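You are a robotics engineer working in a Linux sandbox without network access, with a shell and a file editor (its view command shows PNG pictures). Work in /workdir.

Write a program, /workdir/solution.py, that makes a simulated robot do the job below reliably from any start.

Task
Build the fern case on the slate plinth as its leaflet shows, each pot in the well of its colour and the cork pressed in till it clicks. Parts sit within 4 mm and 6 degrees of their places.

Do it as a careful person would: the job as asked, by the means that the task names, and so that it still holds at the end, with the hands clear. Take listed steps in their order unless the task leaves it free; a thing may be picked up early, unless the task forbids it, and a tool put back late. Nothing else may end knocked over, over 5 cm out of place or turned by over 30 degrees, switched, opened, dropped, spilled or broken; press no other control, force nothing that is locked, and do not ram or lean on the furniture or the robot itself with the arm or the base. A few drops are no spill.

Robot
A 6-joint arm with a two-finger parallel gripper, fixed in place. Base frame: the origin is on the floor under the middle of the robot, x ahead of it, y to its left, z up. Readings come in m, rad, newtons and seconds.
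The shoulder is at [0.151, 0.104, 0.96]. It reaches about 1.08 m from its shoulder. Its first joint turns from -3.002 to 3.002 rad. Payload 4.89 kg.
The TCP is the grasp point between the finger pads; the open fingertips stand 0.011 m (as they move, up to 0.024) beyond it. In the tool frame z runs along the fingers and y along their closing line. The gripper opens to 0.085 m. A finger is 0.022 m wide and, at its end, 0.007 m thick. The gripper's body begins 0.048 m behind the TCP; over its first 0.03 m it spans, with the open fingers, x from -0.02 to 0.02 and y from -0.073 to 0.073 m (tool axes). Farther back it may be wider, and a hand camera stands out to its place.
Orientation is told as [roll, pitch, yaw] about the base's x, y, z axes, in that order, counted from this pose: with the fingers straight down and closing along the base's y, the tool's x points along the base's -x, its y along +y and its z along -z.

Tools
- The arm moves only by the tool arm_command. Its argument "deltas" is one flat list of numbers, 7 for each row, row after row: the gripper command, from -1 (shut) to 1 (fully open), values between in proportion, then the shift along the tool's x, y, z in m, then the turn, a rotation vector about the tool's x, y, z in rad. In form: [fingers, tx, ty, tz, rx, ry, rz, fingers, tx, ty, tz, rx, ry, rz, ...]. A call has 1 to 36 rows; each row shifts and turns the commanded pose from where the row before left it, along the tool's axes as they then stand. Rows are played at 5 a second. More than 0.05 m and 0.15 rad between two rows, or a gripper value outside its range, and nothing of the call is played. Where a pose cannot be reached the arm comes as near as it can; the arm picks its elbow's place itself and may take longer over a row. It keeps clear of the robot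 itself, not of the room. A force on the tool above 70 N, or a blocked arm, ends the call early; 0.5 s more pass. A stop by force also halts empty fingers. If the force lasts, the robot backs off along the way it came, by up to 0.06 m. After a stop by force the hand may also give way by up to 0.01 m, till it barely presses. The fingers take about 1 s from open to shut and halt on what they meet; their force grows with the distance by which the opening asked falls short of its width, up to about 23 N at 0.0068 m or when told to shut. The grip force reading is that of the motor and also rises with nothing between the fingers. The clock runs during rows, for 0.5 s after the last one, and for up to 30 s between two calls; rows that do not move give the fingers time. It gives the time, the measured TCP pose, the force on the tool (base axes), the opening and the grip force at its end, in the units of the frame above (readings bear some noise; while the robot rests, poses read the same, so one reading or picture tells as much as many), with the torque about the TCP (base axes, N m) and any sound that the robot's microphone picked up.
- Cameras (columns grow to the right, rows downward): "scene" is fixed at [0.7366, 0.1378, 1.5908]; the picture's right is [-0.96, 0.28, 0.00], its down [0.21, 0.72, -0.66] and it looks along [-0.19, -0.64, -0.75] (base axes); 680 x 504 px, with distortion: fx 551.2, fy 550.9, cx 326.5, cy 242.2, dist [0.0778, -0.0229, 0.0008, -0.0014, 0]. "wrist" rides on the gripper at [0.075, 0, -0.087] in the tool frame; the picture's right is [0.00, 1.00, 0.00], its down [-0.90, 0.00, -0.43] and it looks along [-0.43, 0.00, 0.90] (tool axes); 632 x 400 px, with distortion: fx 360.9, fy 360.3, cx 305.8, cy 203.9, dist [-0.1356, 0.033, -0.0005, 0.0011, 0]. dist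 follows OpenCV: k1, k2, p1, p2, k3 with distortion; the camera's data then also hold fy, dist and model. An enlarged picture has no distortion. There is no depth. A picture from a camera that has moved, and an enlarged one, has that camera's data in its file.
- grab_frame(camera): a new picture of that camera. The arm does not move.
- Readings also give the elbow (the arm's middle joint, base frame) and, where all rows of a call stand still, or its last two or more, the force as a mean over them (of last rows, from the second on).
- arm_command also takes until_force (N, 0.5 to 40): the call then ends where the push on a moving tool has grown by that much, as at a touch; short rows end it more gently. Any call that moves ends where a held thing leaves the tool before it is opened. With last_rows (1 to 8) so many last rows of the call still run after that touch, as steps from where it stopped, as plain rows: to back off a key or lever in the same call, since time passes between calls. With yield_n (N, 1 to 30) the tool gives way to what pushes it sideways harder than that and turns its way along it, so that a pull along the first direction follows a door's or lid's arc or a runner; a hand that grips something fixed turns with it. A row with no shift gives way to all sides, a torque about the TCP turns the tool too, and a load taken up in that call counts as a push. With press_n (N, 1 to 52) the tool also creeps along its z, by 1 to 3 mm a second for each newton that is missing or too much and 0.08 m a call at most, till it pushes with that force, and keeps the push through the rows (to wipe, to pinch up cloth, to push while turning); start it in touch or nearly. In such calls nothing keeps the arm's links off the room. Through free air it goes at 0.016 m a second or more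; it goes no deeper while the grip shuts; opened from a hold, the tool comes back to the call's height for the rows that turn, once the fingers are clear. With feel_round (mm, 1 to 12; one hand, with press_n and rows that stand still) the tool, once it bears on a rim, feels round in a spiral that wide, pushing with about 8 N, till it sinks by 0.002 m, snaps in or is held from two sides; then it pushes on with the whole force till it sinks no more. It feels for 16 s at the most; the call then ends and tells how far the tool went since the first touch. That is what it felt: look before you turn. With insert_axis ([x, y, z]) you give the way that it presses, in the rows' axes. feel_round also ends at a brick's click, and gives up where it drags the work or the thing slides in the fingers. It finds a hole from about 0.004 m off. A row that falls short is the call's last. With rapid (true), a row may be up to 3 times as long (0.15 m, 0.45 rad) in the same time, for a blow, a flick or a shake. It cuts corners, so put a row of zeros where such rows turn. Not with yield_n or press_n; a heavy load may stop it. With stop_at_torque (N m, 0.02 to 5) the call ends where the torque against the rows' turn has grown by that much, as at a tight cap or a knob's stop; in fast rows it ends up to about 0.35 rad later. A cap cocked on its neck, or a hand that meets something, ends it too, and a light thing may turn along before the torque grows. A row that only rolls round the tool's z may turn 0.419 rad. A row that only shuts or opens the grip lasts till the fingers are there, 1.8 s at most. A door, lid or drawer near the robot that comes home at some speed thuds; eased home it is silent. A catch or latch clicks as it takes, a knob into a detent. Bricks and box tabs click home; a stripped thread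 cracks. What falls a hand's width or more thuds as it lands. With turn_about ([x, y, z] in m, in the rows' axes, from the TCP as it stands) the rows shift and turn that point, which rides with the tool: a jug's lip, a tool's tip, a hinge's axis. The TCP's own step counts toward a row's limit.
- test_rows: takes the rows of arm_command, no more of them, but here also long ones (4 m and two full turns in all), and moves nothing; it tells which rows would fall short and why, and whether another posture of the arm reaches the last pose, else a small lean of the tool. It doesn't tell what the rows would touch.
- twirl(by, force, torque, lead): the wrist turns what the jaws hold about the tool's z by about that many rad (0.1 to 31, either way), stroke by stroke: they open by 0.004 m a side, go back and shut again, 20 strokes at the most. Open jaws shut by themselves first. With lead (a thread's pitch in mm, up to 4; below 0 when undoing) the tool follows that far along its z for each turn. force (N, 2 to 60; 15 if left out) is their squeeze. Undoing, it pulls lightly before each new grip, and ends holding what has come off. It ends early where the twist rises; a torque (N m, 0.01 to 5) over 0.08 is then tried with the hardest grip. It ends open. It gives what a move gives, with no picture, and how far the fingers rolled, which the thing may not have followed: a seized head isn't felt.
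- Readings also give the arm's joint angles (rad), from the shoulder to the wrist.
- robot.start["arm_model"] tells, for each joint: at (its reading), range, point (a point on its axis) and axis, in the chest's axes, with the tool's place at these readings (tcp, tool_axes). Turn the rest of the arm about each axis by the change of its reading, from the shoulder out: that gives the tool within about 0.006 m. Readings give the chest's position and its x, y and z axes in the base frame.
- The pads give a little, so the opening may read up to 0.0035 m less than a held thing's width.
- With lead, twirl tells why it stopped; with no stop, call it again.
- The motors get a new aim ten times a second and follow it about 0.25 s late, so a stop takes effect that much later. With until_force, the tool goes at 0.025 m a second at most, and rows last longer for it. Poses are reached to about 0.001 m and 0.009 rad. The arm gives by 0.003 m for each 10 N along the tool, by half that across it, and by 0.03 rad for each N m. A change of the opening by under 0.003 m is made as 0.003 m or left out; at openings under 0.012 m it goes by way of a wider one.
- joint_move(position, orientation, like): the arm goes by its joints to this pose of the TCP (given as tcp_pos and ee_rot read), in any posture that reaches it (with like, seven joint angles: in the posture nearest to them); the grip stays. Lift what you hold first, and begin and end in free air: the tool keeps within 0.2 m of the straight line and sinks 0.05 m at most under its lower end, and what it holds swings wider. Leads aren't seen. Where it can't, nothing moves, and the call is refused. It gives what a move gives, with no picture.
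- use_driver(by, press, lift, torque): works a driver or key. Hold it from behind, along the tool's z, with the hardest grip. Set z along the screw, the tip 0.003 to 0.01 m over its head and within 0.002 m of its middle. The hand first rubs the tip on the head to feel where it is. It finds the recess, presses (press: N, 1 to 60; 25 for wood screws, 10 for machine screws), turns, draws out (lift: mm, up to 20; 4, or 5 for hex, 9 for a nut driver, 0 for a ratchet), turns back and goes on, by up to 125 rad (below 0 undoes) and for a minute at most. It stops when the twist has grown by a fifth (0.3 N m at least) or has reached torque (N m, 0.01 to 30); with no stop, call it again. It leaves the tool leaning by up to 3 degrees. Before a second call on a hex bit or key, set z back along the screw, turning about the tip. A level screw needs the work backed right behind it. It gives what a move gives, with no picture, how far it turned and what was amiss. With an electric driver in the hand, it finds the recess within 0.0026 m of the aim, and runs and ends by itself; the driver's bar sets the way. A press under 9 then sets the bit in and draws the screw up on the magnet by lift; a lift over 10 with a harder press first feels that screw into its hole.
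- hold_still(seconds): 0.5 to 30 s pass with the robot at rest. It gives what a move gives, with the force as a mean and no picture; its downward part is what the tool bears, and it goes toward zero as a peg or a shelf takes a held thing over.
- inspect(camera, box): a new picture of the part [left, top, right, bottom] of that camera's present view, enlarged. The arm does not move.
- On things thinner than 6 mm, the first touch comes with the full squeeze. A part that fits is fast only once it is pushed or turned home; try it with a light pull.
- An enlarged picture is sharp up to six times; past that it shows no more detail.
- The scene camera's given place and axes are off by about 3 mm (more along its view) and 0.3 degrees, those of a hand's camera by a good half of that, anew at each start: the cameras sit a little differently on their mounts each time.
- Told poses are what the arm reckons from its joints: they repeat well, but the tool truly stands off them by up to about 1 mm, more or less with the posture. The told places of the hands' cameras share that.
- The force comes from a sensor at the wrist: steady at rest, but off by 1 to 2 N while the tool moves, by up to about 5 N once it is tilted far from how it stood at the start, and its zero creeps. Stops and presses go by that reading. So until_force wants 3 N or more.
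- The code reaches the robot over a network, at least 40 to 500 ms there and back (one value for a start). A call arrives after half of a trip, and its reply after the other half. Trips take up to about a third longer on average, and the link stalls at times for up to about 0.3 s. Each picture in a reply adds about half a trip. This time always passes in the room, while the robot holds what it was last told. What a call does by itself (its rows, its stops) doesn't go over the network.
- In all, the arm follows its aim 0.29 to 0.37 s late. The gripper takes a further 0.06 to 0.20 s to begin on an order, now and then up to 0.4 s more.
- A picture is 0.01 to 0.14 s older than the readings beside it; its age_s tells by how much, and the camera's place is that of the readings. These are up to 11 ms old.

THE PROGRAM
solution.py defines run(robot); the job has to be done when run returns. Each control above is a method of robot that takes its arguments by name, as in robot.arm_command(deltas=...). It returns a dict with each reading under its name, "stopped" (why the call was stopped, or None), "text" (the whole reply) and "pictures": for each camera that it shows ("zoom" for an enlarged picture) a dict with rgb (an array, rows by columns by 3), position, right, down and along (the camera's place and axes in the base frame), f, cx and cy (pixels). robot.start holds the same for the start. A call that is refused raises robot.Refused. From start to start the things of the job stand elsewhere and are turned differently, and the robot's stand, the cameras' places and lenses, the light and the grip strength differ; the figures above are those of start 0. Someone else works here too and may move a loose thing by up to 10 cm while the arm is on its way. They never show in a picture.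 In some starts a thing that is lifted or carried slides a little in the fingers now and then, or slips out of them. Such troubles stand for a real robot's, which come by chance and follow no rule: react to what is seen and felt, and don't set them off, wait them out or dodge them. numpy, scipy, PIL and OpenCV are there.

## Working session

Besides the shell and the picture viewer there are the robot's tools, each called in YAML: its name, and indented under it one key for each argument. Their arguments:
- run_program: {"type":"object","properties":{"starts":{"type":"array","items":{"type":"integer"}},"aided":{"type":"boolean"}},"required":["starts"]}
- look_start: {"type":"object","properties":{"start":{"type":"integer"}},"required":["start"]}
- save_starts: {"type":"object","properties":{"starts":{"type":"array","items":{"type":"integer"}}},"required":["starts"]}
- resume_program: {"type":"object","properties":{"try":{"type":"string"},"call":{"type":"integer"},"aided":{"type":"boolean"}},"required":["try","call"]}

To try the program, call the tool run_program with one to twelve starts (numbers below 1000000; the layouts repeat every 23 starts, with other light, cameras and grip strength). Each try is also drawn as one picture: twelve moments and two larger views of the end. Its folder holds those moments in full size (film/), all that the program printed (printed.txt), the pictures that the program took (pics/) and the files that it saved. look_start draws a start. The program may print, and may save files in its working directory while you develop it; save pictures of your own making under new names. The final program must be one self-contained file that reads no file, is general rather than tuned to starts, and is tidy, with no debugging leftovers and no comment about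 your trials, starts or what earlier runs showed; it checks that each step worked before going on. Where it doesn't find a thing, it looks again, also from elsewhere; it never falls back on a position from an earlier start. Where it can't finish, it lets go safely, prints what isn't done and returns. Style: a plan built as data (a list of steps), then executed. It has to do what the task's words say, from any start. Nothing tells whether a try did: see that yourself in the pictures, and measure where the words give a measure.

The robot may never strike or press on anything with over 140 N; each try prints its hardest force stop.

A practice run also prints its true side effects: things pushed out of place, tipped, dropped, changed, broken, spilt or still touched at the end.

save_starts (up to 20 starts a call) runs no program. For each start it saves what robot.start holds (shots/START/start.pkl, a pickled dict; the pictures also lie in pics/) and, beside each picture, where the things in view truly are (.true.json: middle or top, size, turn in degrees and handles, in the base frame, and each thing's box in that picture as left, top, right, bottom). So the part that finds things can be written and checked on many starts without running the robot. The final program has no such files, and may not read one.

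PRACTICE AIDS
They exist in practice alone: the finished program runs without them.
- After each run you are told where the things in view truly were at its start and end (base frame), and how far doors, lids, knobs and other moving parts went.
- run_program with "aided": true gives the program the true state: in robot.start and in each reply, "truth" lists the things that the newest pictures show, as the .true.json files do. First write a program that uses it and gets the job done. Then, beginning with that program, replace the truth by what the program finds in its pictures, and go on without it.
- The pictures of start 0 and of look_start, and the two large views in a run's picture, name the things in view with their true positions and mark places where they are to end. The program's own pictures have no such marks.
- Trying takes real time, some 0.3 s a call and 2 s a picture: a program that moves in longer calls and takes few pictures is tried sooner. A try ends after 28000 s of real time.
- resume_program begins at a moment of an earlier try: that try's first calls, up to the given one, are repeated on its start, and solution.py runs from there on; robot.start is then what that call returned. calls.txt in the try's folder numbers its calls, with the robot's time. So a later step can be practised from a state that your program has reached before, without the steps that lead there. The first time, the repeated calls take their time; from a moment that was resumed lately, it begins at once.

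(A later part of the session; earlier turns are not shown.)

run_program:
  starts: [0,1,2,3,4,5,6,7,8,9,10,11]
  aided: true

```text
start 0: the program ran to its end; ended at 46 s after 26 calls; force stops 0; side effects: none; picture: runs/007_start0/film.png
truly, at the start (base frame, m): slate plinth middle [0.641, -0.497, 0.755], turned 73.0 degrees; fern pot middle [0.314, -0.705, 0.778], turned -166.0 degrees; nerve plant pot middle [0.223, -0.572, 0.778], turned 168.0 degrees; moss pot middle [0.384, -0.801, 0.769], turned 151.0 degrees; corner post middle [0.704, -0.194, 0.819], turned -58.0 degrees; corner post middle [0.662, -0.22, 0.819], turned -148.0 degrees; corner post middle [0.619, -0.247, 0.819], turned -148.0 degrees; corner post middle [0.577, -0.273, 0.819], turned 122.0 degrees; clear pane middle [0.835, -0.252, 0.803], turned -49.0 degrees; clear pane middle [0.802, -0.281, 0.803], turned -49.0 degrees; clear pane middle [0.769, -0.311, 0.803], turned -49.0 degrees; clear pane middle [0.736, -0.34, 0.803], turned -49.0 degrees; oak frame middle [0.385, -0.539, 0.748], turned -136.0 degrees; glazed roof middle [0.516, -0.716, 0.78], turned -150.0 degrees; vent cork middle [0.352, -0.875, 0.753], turned -35.0 degrees; post holder middle [0.641, -0.233, 0.753], turned -148.0 degrees
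truly, at the end (base frame, m): slate plinth middle [0.641, -0.497, 0.755], turned 73.0 degrees; moss pot middle [0.384, -0.801, 0.769], turned 151.0 degrees; corner post middle [0.704, -0.194, 0.819], turned -58.0 degrees; corner post middle [0.662, -0.22, 0.819], turned -148.0 degrees; corner post middle [0.619, -0.247, 0.819], turned -148.0 degrees; corner post middle [0.577, -0.273, 0.819], turned 122.0 degrees; clear pane middle [0.835, -0.252, 0.803], turned -49.0 degrees; clear pane middle [0.802, -0.281, 0.803], turned -49.0 degrees; clear pane middle [0.769, -0.311, 0.803], turned -49.0 degrees; clear pane middle [0.736, -0.34, 0.803], turned -49.0 degrees; oak frame middle [0.385, -0.539, 0.748], turned -136.0 degrees; glazed roof middle [0.516, -0.716, 0.78], turned -150.0 degrees; vent cork middle [0.352, -0.875, 0.753], turned -35.0 degrees; post holder middle [0.641, -0.233, 0.753], turned -148.0 degrees; pane holder middle [0.786, -0.296, 0.753], turned -139.0 degrees; fern case leaflet middle [0.835, -0.695, 0.873], turned -137.0 degrees
0.8170243655598912 0.2420097200000001 0.13403753434688395 0.10003284394999536 [ 6.010e-02 -1.000e-04  9.598e-01] (np.float64(0.4081832352119659), -0.7224897528021716)

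start 1: the program ran to its end; ended at 39 s after 26 calls; force stops 0; side effects: none; picture: runs/007_start1/film.png
truly, at the start (base frame, m): slate plinth middle [0.639, -0.291, 0.755], turned 63.0 degrees; fern pot middle [0.772, -0.365, 0.778], turned 139.0 degrees; nerve plant pot middle [0.357, -0.51, 0.778], turned -74.0 degrees; moss pot middle [0.329, -0.604, 0.769], turned -177.0 degrees; corner post middle [0.834, -0.059, 0.819], turned -49.0 degrees; corner post middle [0.796, -0.092, 0.819], turned -139.0 degrees; corner post middle [0.758, -0.125, 0.819], turned -139.0 degrees; corner post middle [0.721, -0.158, 0.819], turned 131.0 degrees; clear pane middle [0.92, -0.171, 0.803], turned -53.0 degrees; clear pane middle [0.885, -0.198, 0.803], turned -53.0 degrees; clear pane middle [0.85, -0.225, 0.803], turned -53.0 degrees; clear pane middle [0.815, -0.252, 0.803], turned -53.0 degrees; oak frame middle [0.441, -0.423, 0.748], turned 128.0 degrees; glazed roof middle [0.615, -0.567, 0.78], turned -68.0 degrees; vent cork middle [0.481, -0.707, 0.753], turned -71.0 degrees
truly, at the end (base frame, m): slate plinth middle [0.639, -0.291, 0.755], turned 63.0 degrees; fern pot middle [0.772, -0.365, 0.778], turned 139.0 degrees; nerve plant pot middle [0.357, -0.51, 0.778], turned -74.0 degrees; moss pot middle [0.329, -0.604, 0.769], turned -177.0 degrees; corner post middle [0.834, -0.059, 0.819], turned -49.0 degrees; corner post middle [0.796, -0.092, 0.819], turned -139.0 degrees; corner post middle [0.758, -0.125, 0.819], turned -139.0 degrees; corner post middle [0.721, -0.158, 0.819], turned 131.0 degrees; clear pane middle [0.92, -0.171, 0.803], turned -53.0 degrees; clear pane middle [0.885, -0.198, 0.803], turned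 -53.0 degrees; clear pane middle [0.85, -0.225, 0.803], turned -53.0 degrees; clear pane middle [0.815, -0.252, 0.803], turned -53.0 degrees; oak frame middle [0.441, -0.423, 0.748], turned 128.0 degrees; glazed roof middle [0.615, -0.567, 0.78], turned -68.0 degrees; vent cork middle [0.481, -0.707, 0.753], turned -71.0 degrees; post holder middle [0.777, -0.108, 0.753], turned -139.0 degrees
0.8169429378706817 0.24209800999999997 0.13402646248976732 0.10004787446713886 [5.990e-02 1.000e-04 9.601e-01] (np.float64(0.33047112276858487), -1.017611092922047)

start 2: the program ran to its end; ended at 52 s after 26 calls; force stops 0; side effects: none; picture: runs/007_start2/film.png
truly, at the start (base frame, m): slate plinth middle [0.723, -0.487, 0.755], turned 57.0 degrees; fern pot middle [0.27, -0.66, 0.778], turned -141.0 degrees; nerve plant pot middle [0.384, -0.804, 0.778], turned 74.0 degrees; moss pot middle [0.437, -0.743, 0.769], turned -163.0 degrees; corner post middle [0.747, -0.238, 0.819], turned -45.0 degrees; corner post middle [0.711, -0.273, 0.819], turned -135.0 degrees; corner post middle [0.676, -0.308, 0.819], turned -135.0 degrees; corner post middle [0.64, -0.343, 0.819], turned 135.0 degrees; clear pane middle [0.937, -0.272, 0.803], turned -29.0 degrees; clear pane middle [0.915, -0.31, 0.803], turned -29.0 degrees; clear pane middle [0.894, -0.349, 0.803], turned -29.0 degrees; clear pane middle [0.872, -0.387, 0.803], turned -29.0 degrees; oak frame middle [0.405, -0.538, 0.748], turned 112.0 degrees; glazed roof middle [0.562, -0.677, 0.78], turned -133.0 degrees; vent cork middle [0.587, -0.831, 0.753], turned 77.0 degrees
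truly, at the end (base frame, m): slate plinth middle [0.723, -0.487, 0.755], turned 57.0 degrees; fern pot middle [0.27, -0.66, 0.778], turned -141.0 degrees; nerve plant pot middle [0.384, -0.804, 0.778], turned 74.0 degrees; moss pot middle [0.437, -0.743, 0.769], turned -163.0 degrees; corner post middle [0.747, -0.238, 0.819], turned -45.0 degrees; corner post middle [0.711, -0.273, 0.819], turned -135.0 degrees; corner post middle [0.676, -0.308, 0.819], turned -135.0 degrees; corner post middle [0.64, -0.343, 0.819], turned 135.0 degrees; clear pane middle [0.937, -0.272, 0.803], turned -29.0 degrees; clear pane middle [0.915, -0.31, 0.803], turned -29.0 degrees; clear pane middle [0.894, -0.349, 0.803], turned -29.0 degrees; clear pane middle [0.872, -0.387, 0.803], turned -29.0 degrees; oak frame middle [0.405, -0.538, 0.748], turned 112.0 degrees; glazed roof middle [0.562, -0.677, 0.78], turned -133.0 degrees; vent cork middle [0.587, -0.831, 0.753], turned 77.0 degrees; post holder middle [0.694, -0.291, 0.753], turned -135.0 degrees
0.8170317730730372 0.24199018999999988 0.133988258800361 0.10000481620592841 [6.01e-02 1.00e-04 9.60e-01] (np.float64(0.3308430172499634), -1.5900432091388783)

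start 3: the program ran to its end; ended at 49 s after 26 calls; force stops 0; side effects: none; picture: runs/007_start3/film.png
truly, at the start (base frame, m): slate plinth middle [0.616, -0.348, 0.755], turned 153.0 degrees; fern pot middle [0.391, -0.694, 0.778], turned 91.0 degrees; nerve plant pot middle [0.305, -0.521, 0.778], turned 43.0 degrees; moss pot middle [0.219, -0.595, 0.769], turned -85.0 degrees; corner post middle [0.689, -0.058, 0.819], turned -50.0 degrees; corner post middle [0.651, -0.091, 0.819], turned -140.0 degrees; corner post middle [0.613, -0.123, 0.819], turned -140.0 degrees; corner post middle [0.574, -0.155, 0.819], turned 130.0 degrees; clear pane middle [0.805, -0.147, 0.803], turned -45.0 degrees; clear pane middle [0.774, -0.178, 0.803], turned -45.0 degrees; clear pane middle [0.742, -0.209, 0.803], turned -45.0 degrees; clear pane middle [0.711, -0.24, 0.803], turned -45.0 degrees; oak frame middle [0.367, -0.38, 0.748], turned -136.0 degrees; glazed roof middle [0.492, -0.528, 0.78], turned -141.0 degrees; vent cork middle [0.579, -0.702, 0.753], turned 13.0 degrees
truly, at the end (base frame, m): slate plinth middle [0.616, -0.348, 0.755], turned 153.0 degrees; fern pot middle [0.391, -0.694, 0.778], turned 91.0 degrees; nerve plant pot middle [0.305, -0.521, 0.778], turned 43.0 degrees; moss pot middle [0.219, -0.595, 0.769], turned -85.0 degrees; corner post middle [0.689, -0.058, 0.819], turned -50.0 degrees; corner post middle [0.651, -0.091, 0.819], turned -140.0 degrees; corner post middle [0.613, -0.123, 0.819], turned -140.0 degrees; corner post middle [0.574, -0.155, 0.819], turned 130.0 degrees; clear pane middle [0.805, -0.147, 0.803], turned -45.0 degrees; clear pane middle [0.774, -0.178, 0.803], turned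 -45.0 degrees; clear pane middle [0.742, -0.209, 0.803], turned -45.0 degrees; clear pane middle [0.711, -0.24, 0.803], turned -45.0 degrees; oak frame middle [0.367, -0.38, 0.748], turned -136.0 degrees; glazed roof middle [0.492, -0.528, 0.78], turned -141.0 degrees; vent cork middle [0.579, -0.702, 0.753], turned 13.0 degrees; post holder middle [0.632, -0.107, 0.753], turned -140.0 degrees
0.81698253480476 0.24205675999999998 0.13397985175900243 0.099941709974326 [ 6.000e-02 -2.000e-04  9.599e-01] (np.float64(0.2516892645603943), -1.5128809000518382)

start 4: the program ran to its end; ended at 45 s after 26 calls; force stops 0; side effects: none; picture: runs/007_start4/film.png
truly, at the start (base frame, m): slate plinth middle [0.494, -0.384, 0.755], turned -40.0 degrees; fern pot middle [0.229, -0.679, 0.778], turned 128.0 degrees; nerve plant pot middle [0.147, -0.637, 0.778], turned 152.0 degrees; moss pot middle [0.598, -0.541, 0.769], turned -4.0 degrees; corner post middle [0.705, -0.151, 0.819], turned -45.0 degrees; corner post middle [0.67, -0.186, 0.819], turned -135.0 degrees; corner post middle [0.635, -0.222, 0.819], turned -135.0 degrees; corner post middle [0.6, -0.257, 0.819], turned 135.0 degrees; clear pane middle [0.878, -0.308, 0.803], turned -62.0 degrees; clear pane middle [0.84, -0.329, 0.803], turned -62.0 degrees; clear pane middle [0.801, -0.35, 0.803], turned -62.0 degrees; clear pane middle [0.762, -0.371, 0.803], turned -62.0 degrees; oak frame middle [0.365, -0.556, 0.748], turned -107.0 degrees; glazed roof middle [0.433, -0.899, 0.78], turned 22.0 degrees; vent cork middle [0.518, -0.683, 0.753], turned -82.0 degrees
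truly, at the end (base frame, m): slate plinth middle [0.494, -0.384, 0.755], turned -40.0 degrees; fern pot middle [0.229, -0.679, 0.778], turned 128.0 degrees; nerve plant pot middle [0.147, -0.637, 0.778], turned 152.0 degrees; moss pot middle [0.598, -0.541, 0.769], turned -4.0 degrees; corner post middle [0.705, -0.151, 0.819], turned -45.0 degrees; corner post middle [0.67, -0.186, 0.819], turned -135.0 degrees; corner post middle [0.635, -0.222, 0.819], turned -135.0 degrees; corner post middle [0.6, -0.257, 0.819], turned 135.0 degrees; clear pane middle [0.878, -0.308, 0.803], turned -62.0 degrees; clear pane middle [0.84, -0.329, 0.803], turned -62.0 degrees; clear pane middle [0.801, -0.35, 0.803], turned -62.0 degrees; clear pane middle [0.762, -0.371, 0.803], turned -62.0 degrees; oak frame middle [0.365, -0.556, 0.748], turned -107.0 degrees; glazed roof middle [0.433, -0.899, 0.78], turned 22.0 degrees; vent cork middle [0.518, -0.683, 0.753], turned -82.0 degrees; post holder middle [0.653, -0.204, 0.753], turned -135.0 degrees
0.8169882819660005 0.24214329999999995 0.13402075902258898 0.10000754062327237 [0.0602 0.     0.9601] (np.float64(0.32801438405692146), -1.3758912153723042)

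start 5: the program ran to its end; ended at 45 s after 26 calls; force stops 0; side effects: none; picture: runs/007_start5/film.png
truly, at the start (base frame, m): slate plinth middle [0.578, -0.498, 0.755], turned -144.0 degrees; fern pot middle [0.251, -0.683, 0.778], turned -4.0 degrees; nerve plant pot middle [0.505, -0.915, 0.778], turned 38.0 degrees; moss pot middle [0.318, -0.875, 0.769], turned 13.0 degrees; corner post middle [0.722, -0.202, 0.819], turned -55.0 degrees; corner post middle [0.681, -0.231, 0.819], turned -145.0 degrees; corner post middle [0.64, -0.259, 0.819], turned -145.0 degrees; corner post middle [0.598, -0.287, 0.819], turned 125.0 degrees; clear pane middle [0.824, -0.343, 0.803], turned -31.0 degrees; clear pane middle [0.802, -0.38, 0.803], turned -31.0 degrees; clear pane middle [0.779, -0.418, 0.803], turned -31.0 degrees; clear pane middle [0.757, -0.456, 0.803], turned -31.0 degrees; oak frame middle [0.327, -0.55, 0.748], turned -129.0 degrees; glazed roof middle [0.474, -0.702, 0.78], turned -112.0 degrees; vent cork middle [0.657, -0.617, 0.753], turned -138.0 degrees; post holder middle [0.66, -0.245, 0.753], turned -145.0 degrees
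truly, at the end (base frame, m): slate plinth middle [0.578, -0.498, 0.755], turned -144.0 degrees; fern pot middle [0.251, -0.683, 0.778], turned -4.0 degrees; nerve plant pot middle [0.505, -0.915, 0.778], turned 38.0 degrees; moss pot middle [0.318, -0.875, 0.769], turned 13.0 degrees; corner post middle [0.722, -0.202, 0.819], turned -55.0 degrees; corner post middle [0.681, -0.231, 0.819], turned -145.0 degrees; corner post middle [0.64, -0.259, 0.819], turned -145.0 degrees; corner post middle [0.598, -0.287, 0.819], turned 125.0 degrees; clear pane middle [0.824, -0.343, 0.803], turned -31.0 degrees; clear pane middle [0.802, -0.38, 0.803], turned -31.0 degrees; clear pane middle [0.779, -0.418, 0.803], turned -31.0 degrees; clear pane middle [0.757, -0.456, 0.803], turned -31.0 degrees; oak frame middle [0.327, -0.55, 0.748], turned -129.0 degrees; glazed roof middle [0.474, -0.702, 0.78], turned -112.0 degrees; vent cork middle [0.657, -0.617, 0.753], turned -138.0 degrees; post holder middle [0.66, -0.245, 0.753], turned -145.0 degrees
0.8169750367891406 0.2421074200000002 0.13397939752985463 0.0999961864203735 [0.0599 0.     0.96  ] (np.float64(0.31040305422891923), -0.23263732591987105)

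start 6: the program ran to its end; ended at 41 s after 26 calls; force stops 0; side effects: none; picture: runs/007_start6/film.png
truly, at the start (base frame, m): slate plinth middle [0.65, -0.497, 0.755], turned 150.0 degrees; fern pot middle [0.488, -0.394, 0.778], turned -97.0 degrees; nerve plant pot middle [0.237, -0.68, 0.778], turned -170.0 degrees; moss pot middle [0.552, -0.764, 0.769], turned 97.0 degrees; corner post middle [0.653, -0.177, 0.819], turned -33.0 degrees; corner post middle [0.626, -0.218, 0.819], turned -123.0 degrees; corner post middle [0.598, -0.26, 0.819], turned -123.0 degrees; corner post middle [0.571, -0.302, 0.819], turned 147.0 degrees; clear pane middle [0.835, -0.277, 0.803], turned -39.0 degrees; clear pane middle [0.808, -0.311, 0.803], turned -39.0 degrees; clear pane middle [0.78, -0.345, 0.803], turned -39.0 degrees; clear pane middle [0.752, -0.379, 0.803], turned -39.0 degrees; oak frame middle [0.342, -0.531, 0.748], turned -88.0 degrees; glazed roof middle [0.485, -0.66, 0.78], turned -137.0 degrees; vent cork middle [0.395, -0.722, 0.753], turned -102.0 degrees; post holder middle [0.612, -0.239, 0.753], turned -123.0 degrees
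truly, at the end (base frame, m): slate plinth middle [0.65, -0.497, 0.755], turned 150.0 degrees; fern pot middle [0.488, -0.394, 0.778], turned -97.0 degrees; nerve plant pot middle [0.237, -0.68, 0.778], turned -170.0 degrees; moss pot middle [0.552, -0.764, 0.769], turned 97.0 degrees; corner post middle [0.653, -0.177, 0.819], turned -33.0 degrees; corner post middle [0.626, -0.218, 0.819], turned -123.0 degrees; corner post middle [0.598, -0.26, 0.819], turned -123.0 degrees; corner post middle [0.571, -0.302, 0.819], turned 147.0 degrees; clear pane middle [0.835, -0.277, 0.803], turned -39.0 degrees; clear pane middle [0.808, -0.311, 0.803], turned -39.0 degrees; clear pane middle [0.78, -0.345, 0.803], turned -39.0 degrees; clear pane middle [0.752, -0.379, 0.803], turned -39.0 degrees; oak frame middle [0.342, -0.531, 0.748], turned -88.0 degrees; glazed roof middle [0.485, -0.66, 0.78], turned -137.0 degrees; vent cork middle [0.395, -0.722, 0.753], turned -102.0 degrees; post holder middle [0.612, -0.239, 0.753], turned -123.0 degrees
0.8169984330111315 0.24200065 0.13396916609602252 0.10001516605554416 [6.01e-02 1.00e-04 9.60e-01] (np.float64(0.3595220543697561), -0.3625275976538774)

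start 7: the program ran to its end; ended at 42 s after 26 calls; force stops 0; side effects: none; picture: runs/007_start7/film.png
truly, at the start (base frame, m): slate plinth middle [0.593, -0.381, 0.755], turned 32.0 degrees; fern pot middle [0.457, -0.676, 0.778], turned 156.0 degrees; nerve plant pot middle [0.425, -0.754, 0.778], turned -3.0 degrees; moss pot middle [0.618, -0.797, 0.769], turned 141.0 degrees; corner post middle [0.777, -0.15, 0.819], turned -45.0 degrees; corner post middle [0.741, -0.185, 0.819], turned -135.0 degrees; corner post middle [0.706, -0.22, 0.819], turned -135.0 degrees; corner post middle [0.67, -0.255, 0.819], turned 135.0 degrees; clear pane middle [0.933, -0.334, 0.803], turned -83.0 degrees; clear pane middle [0.889, -0.339, 0.803], turned -83.0 degrees; clear pane middle [0.845, -0.345, 0.803], turned -83.0 degrees; clear pane middle [0.802, -0.35, 0.803], turned -83.0 degrees; oak frame middle [0.393, -0.543, 0.748], turned 144.0 degrees; glazed roof middle [0.512, -0.884, 0.78], turned 28.0 degrees; vent cork middle [0.307, -0.659, 0.753], turned -62.0 degrees
truly, at the end (base frame, m): slate plinth middle [0.593, -0.381, 0.755], turned 32.0 degrees; fern pot middle [0.457, -0.676, 0.778], turned 156.0 degrees; nerve plant pot middle [0.425, -0.754, 0.778], turned -3.0 degrees; moss pot middle [0.618, -0.797, 0.769], turned 141.0 degrees; corner post middle [0.777, -0.15, 0.819], turned -45.0 degrees; corner post middle [0.741, -0.185, 0.819], turned -135.0 degrees; corner post middle [0.706, -0.22, 0.819], turned -135.0 degrees; corner post middle [0.67, -0.255, 0.819], turned 135.0 degrees; clear pane middle [0.933, -0.334, 0.803], turned -83.0 degrees; clear pane middle [0.889, -0.339, 0.803], turned -83.0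 degrees; clear pane middle [0.845, -0.345, 0.803], turned -83.0 degrees; clear pane middle [0.802, -0.35, 0.803], turned -83.0 degrees; oak frame middle [0.393, -0.543, 0.748], turned 144.0 degrees; glazed roof middle [0.512, -0.884, 0.78], turned 28.0 degrees; vent cork middle [0.307, -0.659, 0.753], turned -62.0 degrees; post holder middle [0.723, -0.202, 0.753], turned -135.0 degrees
0.8170441279179063 0.24204216 0.1339785293367744 0.0999991270205785 [ 5.99e-02 -2.00e-04  9.60e-01] (np.float64(0.27050541199480294), -1.5175812141256506)

start 8: the program ran to its end; ended at 41 s after 26 calls; force stops 0; side effects: none; picture: runs/007_start8/film.png
truly, at the start (base frame, m): slate plinth middle [0.725, -0.372, 0.755], turned 129.0 degrees; fern pot middle [0.395, -0.562, 0.778], turned -146.0 degrees; nerve plant pot middle [0.529, -0.22, 0.778], turned 160.0 degrees; moss pot middle [0.407, -0.639, 0.769], turned -123.0 degrees; corner post middle [0.751, -0.09, 0.819], turned -45.0 degrees; corner post middle [0.715, -0.125, 0.819], turned -135.0 degrees; corner post middle [0.68, -0.161, 0.819], turned -135.0 degrees; corner post middle [0.645, -0.196, 0.819], turned 135.0 degrees; clear pane middle [0.919, -0.147, 0.803], turned -60.0 degrees; clear pane middle [0.881, -0.169, 0.803], turned -60.0 degrees; clear pane middle [0.843, -0.192, 0.803], turned -60.0 degrees; clear pane middle [0.805, -0.214, 0.803], turned -60.0 degrees; oak frame middle [0.428, -0.386, 0.748], turned -136.0 degrees; glazed roof middle [0.549, -0.557, 0.78], turned -134.0 degrees; vent cork middle [0.59, -0.717, 0.753], turned 157.0 degrees
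truly, at the end (base frame, m): slate plinth middle [0.725, -0.372, 0.755], turned 129.0 degrees; fern pot middle [0.395, -0.562, 0.778], turned -146.0 degrees; nerve plant pot middle [0.529, -0.22, 0.778], turned 160.0 degrees; moss pot middle [0.407, -0.639, 0.769], turned -123.0 degrees; corner post middle [0.751, -0.09, 0.819], turned -45.0 degrees; corner post middle [0.715, -0.125, 0.819], turned -135.0 degrees; corner post middle [0.68, -0.161, 0.819], turned -135.0 degrees; corner post middle [0.645, -0.196, 0.819], turned 135.0 degrees; clear pane middle [0.919, -0.147, 0.803], turned -60.0 degrees; clear pane middle [0.881, -0.169, 0.803], turned -60.0 degrees; clear pane middle [0.843, -0.192, 0.803], turned -60.0 degrees; clear pane middle [0.805, -0.214, 0.803], turned -60.0 degrees; oak frame middle [0.428, -0.386, 0.748], turned -136.0 degrees; glazed roof middle [0.549, -0.557, 0.78], turned -134.0 degrees; vent cork middle [0.59, -0.717, 0.753], turned 157.0 degrees; post holder middle [0.698, -0.143, 0.753], turned -135.0 degrees
0.8170755744246957 0.2420125000000002 0.13401776861624998 0.09995802169659197 [6.000e-02 1.000e-04 9.599e-01] (np.float64(0.35851764317902113), -1.072061030551309)

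start 9: the program ran to its end; ended at 40 s after 26 calls; force stops 0; side effects: none; picture: runs/007_start9/film.png
truly, at the start (base frame, m): slate plinth middle [0.624, -0.423, 0.755], turned -137.0 degrees; fern pot middle [0.619, -0.78, 0.778], turned -100.0 degrees; moss pot middle [0.438, -0.759, 0.769], turned -37.0 degrees; corner post middle [0.674, -0.126, 0.819], turned -42.0 degrees; corner post middle [0.641, -0.163, 0.819], turned -132.0 degrees; corner post middle [0.607, -0.2, 0.819], turned -132.0 degrees; corner post middle [0.574, -0.238, 0.819], turned 138.0 degrees; clear pane middle [0.875, -0.248, 0.803], turned -55.0 degrees; clear pane middle [0.839, -0.273, 0.803], turned -55.0 degrees; clear pane middle [0.803, -0.298, 0.803], turned -55.0 degrees; clear pane middle [0.767, -0.323, 0.803], turned -55.0 degrees; oak frame middle [0.397, -0.494, 0.748], turned -136.0 degrees; glazed roof middle [0.501, -0.644, 0.78], turned -142.0 degrees; post holder middle [0.624, -0.182, 0.753], turned -132.0 degrees; pane holder middle [0.821, -0.286, 0.753], turned -145.0 degrees; thumb button middle [0.97, 0.006, 0.748], turned -135.0 degrees
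truly, at the end (base frame, m): slate plinth middle [0.624, -0.423, 0.755], turned -137.0 degrees; fern pot middle [0.619, -0.78, 0.778], turned -100.0 degrees; nerve plant pot middle [0.258, -0.562, 0.778], turned 177.0 degrees; moss pot middle [0.438, -0.759, 0.769], turned -37.0 degrees; corner post middle [0.674, -0.126, 0.819], turned -42.0 degrees; corner post middle [0.641, -0.163, 0.819], turned -132.0 degrees; corner post middle [0.607, -0.2, 0.819], turned -132.0 degrees; corner post middle [0.574, -0.238, 0.819], turned 138.0 degrees; clear pane middle [0.875, -0.248, 0.803], turned -55.0 degrees; clear pane middle [0.839, -0.273, 0.803], turned -55.0 degrees; clear pane middle [0.803, -0.298, 0.803], turned -55.0 degrees; clear pane middle [0.767, -0.323, 0.803], turned -55.0 degrees; oak frame middle [0.397, -0.494, 0.748], turned -136.0 degrees; glazed roof middle [0.501, -0.644, 0.78], turned -142.0 degrees; vent cork middle [0.203, -0.585, 0.753], turned -139.0 degrees; post holder middle [0.624, -0.182, 0.753], turned -132.0 degrees
0.8170465368162965 0.2420317800000002 0.13406113208487058 0.099976296130639 [0.0598 0.     0.9599] (np.float64(0.2659275073669152), -0.4005167410865187)

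start 10: the program ran to its end; ended at 43 s after 26 calls; force stops 0; side effects: none; picture: runs/007_start10/film.png
truly, at the start (base frame, m): slate plinth middle [0.596, -0.469, 0.755], turned -163.0 degrees; fern pot middle [0.203, -0.554, 0.778], turned 76.0 degrees; nerve plant pot middle [0.479, -0.299, 0.778], turned -164.0 degrees; moss pot middle [0.389, -0.748, 0.769], turned -150.0 degrees; corner post middle [0.704, -0.105, 0.819], turned -39.0 degrees; corner post middle [0.672, -0.144, 0.819], turned -129.0 degrees; corner post middle [0.641, -0.183, 0.819], turned -129.0 degrees; corner post middle [0.61, -0.222, 0.819], turned 141.0 degrees; clear pane middle [0.797, -0.205, 0.803], turned -40.0 degrees; clear pane middle [0.769, -0.238, 0.803], turned -40.0 degrees; clear pane middle [0.741, -0.272, 0.803], turned -40.0 degrees; clear pane middle [0.712, -0.306, 0.803], turned -40.0 degrees; oak frame middle [0.357, -0.531, 0.748], turned -133.0 degrees; glazed roof middle [0.48, -0.655, 0.78], turned -123.0 degrees; vent cork middle [0.259, -0.701, 0.753], turned -119.0 degrees
truly, at the end (base frame, m): slate plinth middle [0.596, -0.469, 0.755], turned -163.0 degrees; nerve plant pot middle [0.479, -0.299, 0.778], turned -164.0 degrees; moss pot middle [0.389, -0.748, 0.769], turned -150.0 degrees; corner post middle [0.704, -0.105, 0.819], turned -39.0 degrees; corner post middle [0.672, -0.144, 0.819], turned -129.0 degrees; corner post middle [0.641, -0.183, 0.819], turned -129.0 degrees; corner post middle [0.61, -0.222, 0.819], turned 141.0 degrees; clear pane middle [0.797, -0.205, 0.803], turned -40.0 degrees; clear pane middle [0.769, -0.238, 0.803], turned -40.0 degrees; clear pane middle [0.741, -0.272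, 0.803], turned -40.0 degrees; clear pane middle [0.712, -0.306, 0.803], turned -40.0 degrees; oak frame middle [0.357, -0.531, 0.748], turned -133.0 degrees; glazed roof middle [0.48, -0.655, 0.78], turned -123.0 degrees; post holder middle [0.657, -0.163, 0.753], turned -129.0 degrees; pane holder middle [0.755, -0.255, 0.753], turned -130.0 degrees; fern case leaflet middle [0.725, -0.715, 0.873], turned -135.0 degrees
0.8170413411821772 0.24205005 0.13397046924925005 0.10001508718861427 [ 5.990e-02 -1.000e-04  9.602e-01] (np.float64(0.28825350236623115), -1.600597111767024)

start 11: the program ran to its end; ended at 41 s after 26 calls; force stops 0; side effects: none; picture: runs/007_start11/film.png
truly, at the start (base frame, m): slate plinth middle [0.712, -0.447, 0.755], turned 41.0 degrees; fern pot middle [0.45, -0.762, 0.778], turned 82.0 degrees; nerve plant pot middle [0.587, -0.287, 0.778], turned -136.0 degrees; moss pot middle [0.298, -0.653, 0.769], turned 83.0 degrees; corner post middle [0.771, -0.096, 0.819], turned -62.0 degrees; corner post middle [0.727, -0.12, 0.819], turned -152.0 degrees; corner post middle [0.683, -0.144, 0.819], turned -152.0 degrees; corner post middle [0.639, -0.168, 0.819], turned 118.0 degrees; clear pane middle [0.929, -0.205, 0.803], turned -43.0 degrees; clear pane middle [0.899, -0.237, 0.803], turned -43.0 degrees; clear pane middle [0.869, -0.269, 0.803], turned -43.0 degrees; clear pane middle [0.839, -0.301, 0.803], turned -43.0 degrees; oak frame middle [0.427, -0.406, 0.748], turned -130.0 degrees; glazed roof middle [0.532, -0.609, 0.78], turned -174.0 degrees; vent cork middle [0.611, -0.346, 0.753], turned 35.0 degrees; post holder middle [0.705, -0.132, 0.753], turned -152.0 degrees
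truly, at the end (base frame, m): slate plinth middle [0.712, -0.447, 0.755], turned 41.0 degrees; nerve plant pot middle [0.587, -0.287, 0.778], turned -136.0 degrees; moss pot middle [0.298, -0.653, 0.769], turned 83.0 degrees; corner post middle [0.771, -0.096, 0.819], turned -62.0 degrees; corner post middle [0.727, -0.12, 0.819], turned -152.0 degrees; corner post middle [0.683, -0.144, 0.819], turned -152.0 degrees; corner post middle [0.639, -0.168, 0.819], turned 118.0 degrees; clear pane middle [0.929, -0.205, 0.803], turned -43.0 degrees; clear pane middle [0.899, -0.237, 0.803], turned -43.0 degrees; clear pane middle [0.869, -0.269, 0.803], turned -43.0 degrees; clear pane middle [0.839, -0.301, 0.803], turned -43.0 degrees; oak frame middle [0.427, -0.406, 0.748], turned -130.0 degrees; glazed roof middle [0.532, -0.609, 0.78], turned -174.0 degrees; vent cork middle [0.611, -0.346, 0.753], turned 35.0 degrees; post holder middle [0.705, -0.132, 0.753], turned -152.0 degrees; pane holder middle [0.884, -0.253, 0.753], turned -133.0 degrees
0.8169701991957328 0.24201340999999998 0.13397739161087008 0.1000398451899823 [0.0602 0.     0.9601] (np.float64(0.282377181682787), -0.7607844098482891)
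```

```bash
cd /workdir; ls; ls runs | tail -20; ls runs/007_start0; cat parts/a_base.py; cat parts/c_arm.py; cat solution.py
```

```text
__pycache__
devlib.py
meas.py
mont.py
parts
pics
runs
shots
solution.py
start0
tmp
002_start0
003_start0
004_start0
005_start0
006_start0
007_start0
007_start1
007_start10
007_start11
007_start2
007_start3
007_start4
007_start5
007_start6
007_start7
007_start8
007_start9
calls.txt
film
film.png
pics
printed.txt
solution.py
survey.pkl
"""Builds the fern case on its slate plinth, in the order of its leaflet.

The parts are found by colour in a survey of the table and then measured by fitting their
edges in enlarged pictures. Each part is measured again in the fingers, lined up with its
place, lowered under a force guard and looked at once more after it is let go.
Lengths are in metres, angles in radians, and poses are 4 x 4 matrices.
"""
import itertools
import math
from dataclasses import dataclass, field

import cv2
import numpy as np
from scipy.ndimage import gaussian_filter1d
from scipy.spatial.transform import Rotation

MM = 0.001
DEG = math.pi / 180
QUARTER = math.pi / 2
UP = np.array([0.0, 0.0, 1.0])
FINGERS_DOWN = np.diag([-1.0, 1.0, -1.0, 1.0])


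class Setback(Exception):
    """An attempt failed in a way that another attempt may mend."""


class Stuck(Exception):
    """The job can't go on."""


# ------------------------------------------------------------------------------- poses

def unit(vector):
    return np.asarray(vector, float) / np.linalg.norm(vector)


def wrap(angle, period=2 * math.pi):
    return (angle + period / 2) % period - period / 2


def twist(shift=(0, 0, 0), turn=(0, 0, 0)):
    matrix = np.eye(4)
    matrix[:3, :3] = Rotation.from_rotvec(turn).as_matrix()
    matrix[:3, 3] = shift
    return matrix


def pose(x=0.0, y=0.0, z=0.0, yaw=0.0):
    return twist((x, y, z), (0, 0, yaw))


def inverse(matrix):
    result = np.eye(4)
    result[:3, :3] = matrix[:3, :3].T
    result[:3, 3] = -matrix[:3, :3].T @ matrix[:3, 3]
    return result


def apply(matrix, points):
    return np.asarray(points, float) @ matrix[:3, :3].T + matrix[:3, 3]


def shifted(matrix, shift):
    return twist(shift) @ matrix


def raised(matrix, height):
    return shifted(matrix, height * UP)


def turned(matrix, turn, about):
    """The pose turned by a rotation vector of the base frame about a point."""
    return twist(about, turn) @ shifted(matrix, -np.asarray(about))


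def turn_of(matrix):
    return Rotation.from_matrix(matrix[:3, :3]).as_rotvec()


def yaw_of(matrix):
    """The turn about the vertical that is left when the tilt is taken out."""
    return math.atan2(matrix[1, 0] - matrix[0, 1], matrix[0, 0] + matrix[1, 1])


def tilt_of(matrix):
    return math.acos(np.clip(matrix[2, 2], -1, 1))


def levelled(matrix):
    return pose(*matrix[:3, 3], yaw_of(matrix))


def gap(a, b):
    """Distance and angle between two poses."""
    return np.linalg.norm(a[:3, 3] - b[:3, 3]), np.linalg.norm(turn_of(inverse(a) @ b))


def between(a, b, share):
    result = a @ twist(turn=share * turn_of(inverse(a) @ b))
    result[:3, 3] = a[:3, 3] + share * (b[:3, 3] - a[:3, 3])
    return result


def frame_of(position, axes):
    """The pose whose x, y and z axes are nearest to the three given directions."""
    matrix = twist(position)
    matrix[:3, :3] = Rotation.from_matrix(np.transpose(axes)).as_matrix()
    return matrix


# --------------------------------------------------------------------------------- arm

FULL_OPENING = 85 * MM
REACH_MARGIN = 8 * MM
ROLL_LIMIT = 2.9
MAX_ROWS = 36


class Linkage:
    """What the arm reaches in its present posture, from the robot's own arm model."""

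    def __init__(self, start):
        model = start["arm_model"]
        point = np.array(model["point"]) + start["chest position"]
        side = np.array(model["axis"][1])
        tcp = np.array(model["tcp"]) + start["chest position"]
        along = np.array(model["tool_axes"][2])

        def in_plane(vector):
            return np.linalg.norm(vector - (vector @ side) * side)

        self.base = point[0]
        self.span = in_plane(point[3] - point[1]) + in_plane(point[4] - point[3])
        self.hand = (tcp - point[5]) @ along
        centre = tcp - self.hand * along
        self.offset = (centre - self.base) @ side
        self.wrist = in_plane(centre - point[4])

    def bearing(self, point):
        """The angle of the first joint that brings the wrist's centre over a point."""
        x, y = point[:2] - self.base[:2]
        return math.atan2(y, x) - math.asin(min(1.0, self.offset / math.hypot(x, y)))

    def solve(self, tool):
        """How much reach is left at a pose of the tool, and the angle of the last joint."""
        along = tool[:3, 2]
        centre = tool[:3, 3] - self.hand * along
        bearing = self.bearing(centre)
        side = np.array([-math.sin(bearing), math.cos(bearing), 0.0])
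        outward = unit(np.cross(along, side))
        stretch = centre - self.wrist * outward - self.offset * side - self.base
        roll = math.atan2(tool[:3, 0] @ np.cross(outward, along), -tool[:3, 0] @ outward)
        return self.span - np.linalg.norm(stretch), roll

    def slack(self, tool):
        return self.solve(tool)[0]

    def within_reach(self, tool, pivot, margin=REACH_MARGIN):
        """The pose leant towards the robot about a point, just as far as the reach asks."""
        if self.slack(tool) >= margin:
            return tool
        axis = np.cross(unit((pivot - self.base) * [1, 1, 0]), UP)
        low, high = 0.0, 1.0
        for _ in range(12):
            lean = (low + high) / 2
            if self.slack(turned(tool, lean * axis, pivot)) >= margin:
                high = lean
            else:
                low = lean
        return turned(tool, high * axis, pivot)

    def swing(self, a, b, pivot, share):
        """A pose between two, rolled the way round that the last joint allows."""
        def parts(tool):
            upright = tool @ FINGERS_DOWN
            bearing = self.bearing(tool[:3, 3] - self.hand * tool[:3, 2])
            yaw = bearing + wrap(yaw_of(upright) - bearing)
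            return np.r_[apply(tool, pivot), turn_of(upright @ pose(yaw=-yaw)), yaw]

        mix = (1 - share) * parts(a) + share * parts(b)
        return twist(mix[:3], mix[3:6]) @ pose(yaw=mix[6]) @ FINGERS_DOWN @ twist(-pivot)


class Arm:
    """Moves the tool and keeps its latest readings."""

    def __init__(self, robot):
        self.robot = robot
        self.linkage = Linkage(robot.start)
        self.command = 1.0
        self.read(robot.start)

    def read(self, reply):
        self.reply = reply
        self.tool = twist(reply["tcp_pos"], Rotation.from_euler("xyz", reply["ee_rot"]).as_rotvec())
        self.tool = self.tool @ FINGERS_DOWN
        self.opening = reply["grip_width"]
        self.force = np.array(reply.get("mean force", reply["force"]))

    def play(self, rows, **options):
        """Plays rows of shift and turn; tells why they were stopped, if they were."""
        for first in range(0, len(rows), MAX_ROWS):
            deltas = [float(value) for row in rows[first:first + MAX_ROWS]
                      for value in (self.command, *row)]
            self.read(self.robot.arm_command(deltas=deltas, **options))
            if self.reply["stopped"]:
                return self.reply["stopped"]
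        return None

    def follow(self, poses, step=40 * MM, **options):
        """Takes the tool through the poses, with rows of at most the given length."""
        rows, last = [], self.tool
        for target in poses:
            distance, angle = gap(last, target)
            count = max(1, math.ceil(max(distance / step, angle / 0.14) - 1e-6))
            origin = last
            for index in range(1, count + 1):
                ahead = between(origin, target, index / count)
                delta = inverse(last) @ ahead
                rows.append(np.r_[delta[:3, 3], turn_of(delta)])
                last = ahead
        return self.play(rows, **options)

    def fingers(self, opening):
        self.command = float(np.clip(2 * opening / FULL_OPENING - 1, -1, 1))
        self.play([np.zeros(6)])

    def rest(self, seconds=0.5):
        self.read(self.robot.hold_still(seconds=seconds))


import sys, pickle
sys.path.insert(0,"/workdir")
exec(open('/workdir/parts/a_base.py').read()+open('/workdir/parts/c_arm.py').read())
def run(robot):
    arm=Arm(robot); L=arm.linkage
    print(L.span,L.hand,L.offset,L.wrist,L.base, L.solve(arm.tool))
    s=robot.start['pictures']['scene']; c=s['position']+s['along']*(0.74-s['position'][2])/s['along'][2]
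    az=math.atan2(c[1]-L.base[1],c[0]-L.base[0])
    data=[]; truth={}
    def note(r):
        for t in r['truth']: truth[(t['name'],tuple(t['centre']))]=t
    def go(T):
        arm.follow([L.swing(arm.tool,T,np.zeros(3),k/10) for k in range(1,11)]); arm.rest()
    for d in (0.45,0,-0.45):
        go(pose(L.base[0]+0.5*math.cos(az+d),0.5*math.sin(az+d),1.15,az+d)@FINGERS_DOWN)
        r=robot.grab_frame(camera='wrist'); note(r); data.append(('wrist',r['pictures']['wrist'],arm.tool,arm.opening))
    r=robot.grab_frame(camera='scene'); note(r); data.append(('scene',r['pictures']['scene'],arm.tool,arm.opening))
    pl=[t for t in truth.values() if t['name']=='slate plinth'][0]; c=np.array([*pl['centre'][:2],0.771])
    b=robot.start['pictures']['scene']; 
    import devlib
    X=np.array([[x,y,0] for x in (-.11,.11) for y in (-.11,.11)])+c; uv=devlib.project(b,X)
    r=robot.inspect(camera='scene',box=[int(v) for v in (*uv.min(0),*uv.max(0))]); data.append(('scenezoom',r['pictures']['zoom'],arm.tool,arm.opening))
    bz=L.bearing(c)
    for dy,pitch in ((1.9,0),(0,0),(-1.9,0),(0,0.4),(0,-0.35)):
        T=pose(yaw=bz+dy)@twist(turn=(0,pitch,0))@FINGERS_DOWN
        T[:3,3]=c-T[:3,:3]@(np.array([-0.43,0,0.9028])*(0.27 if pitch>=0 else 0.33)+[0.075,0,-0.087])
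        T=L.within_reach(T,c)
        go(T); r=robot.inspect(camera='wrist',box=[110,60,502,345]); data.append(('cal',r['pictures']['zoom'],arm.tool,arm.opening))
    st={k:v for k,v in robot.start.items()}
    pickle.dump(dict(data=data,truth=list(truth.values()),start=st),open('survey.pkl','wb'))
```

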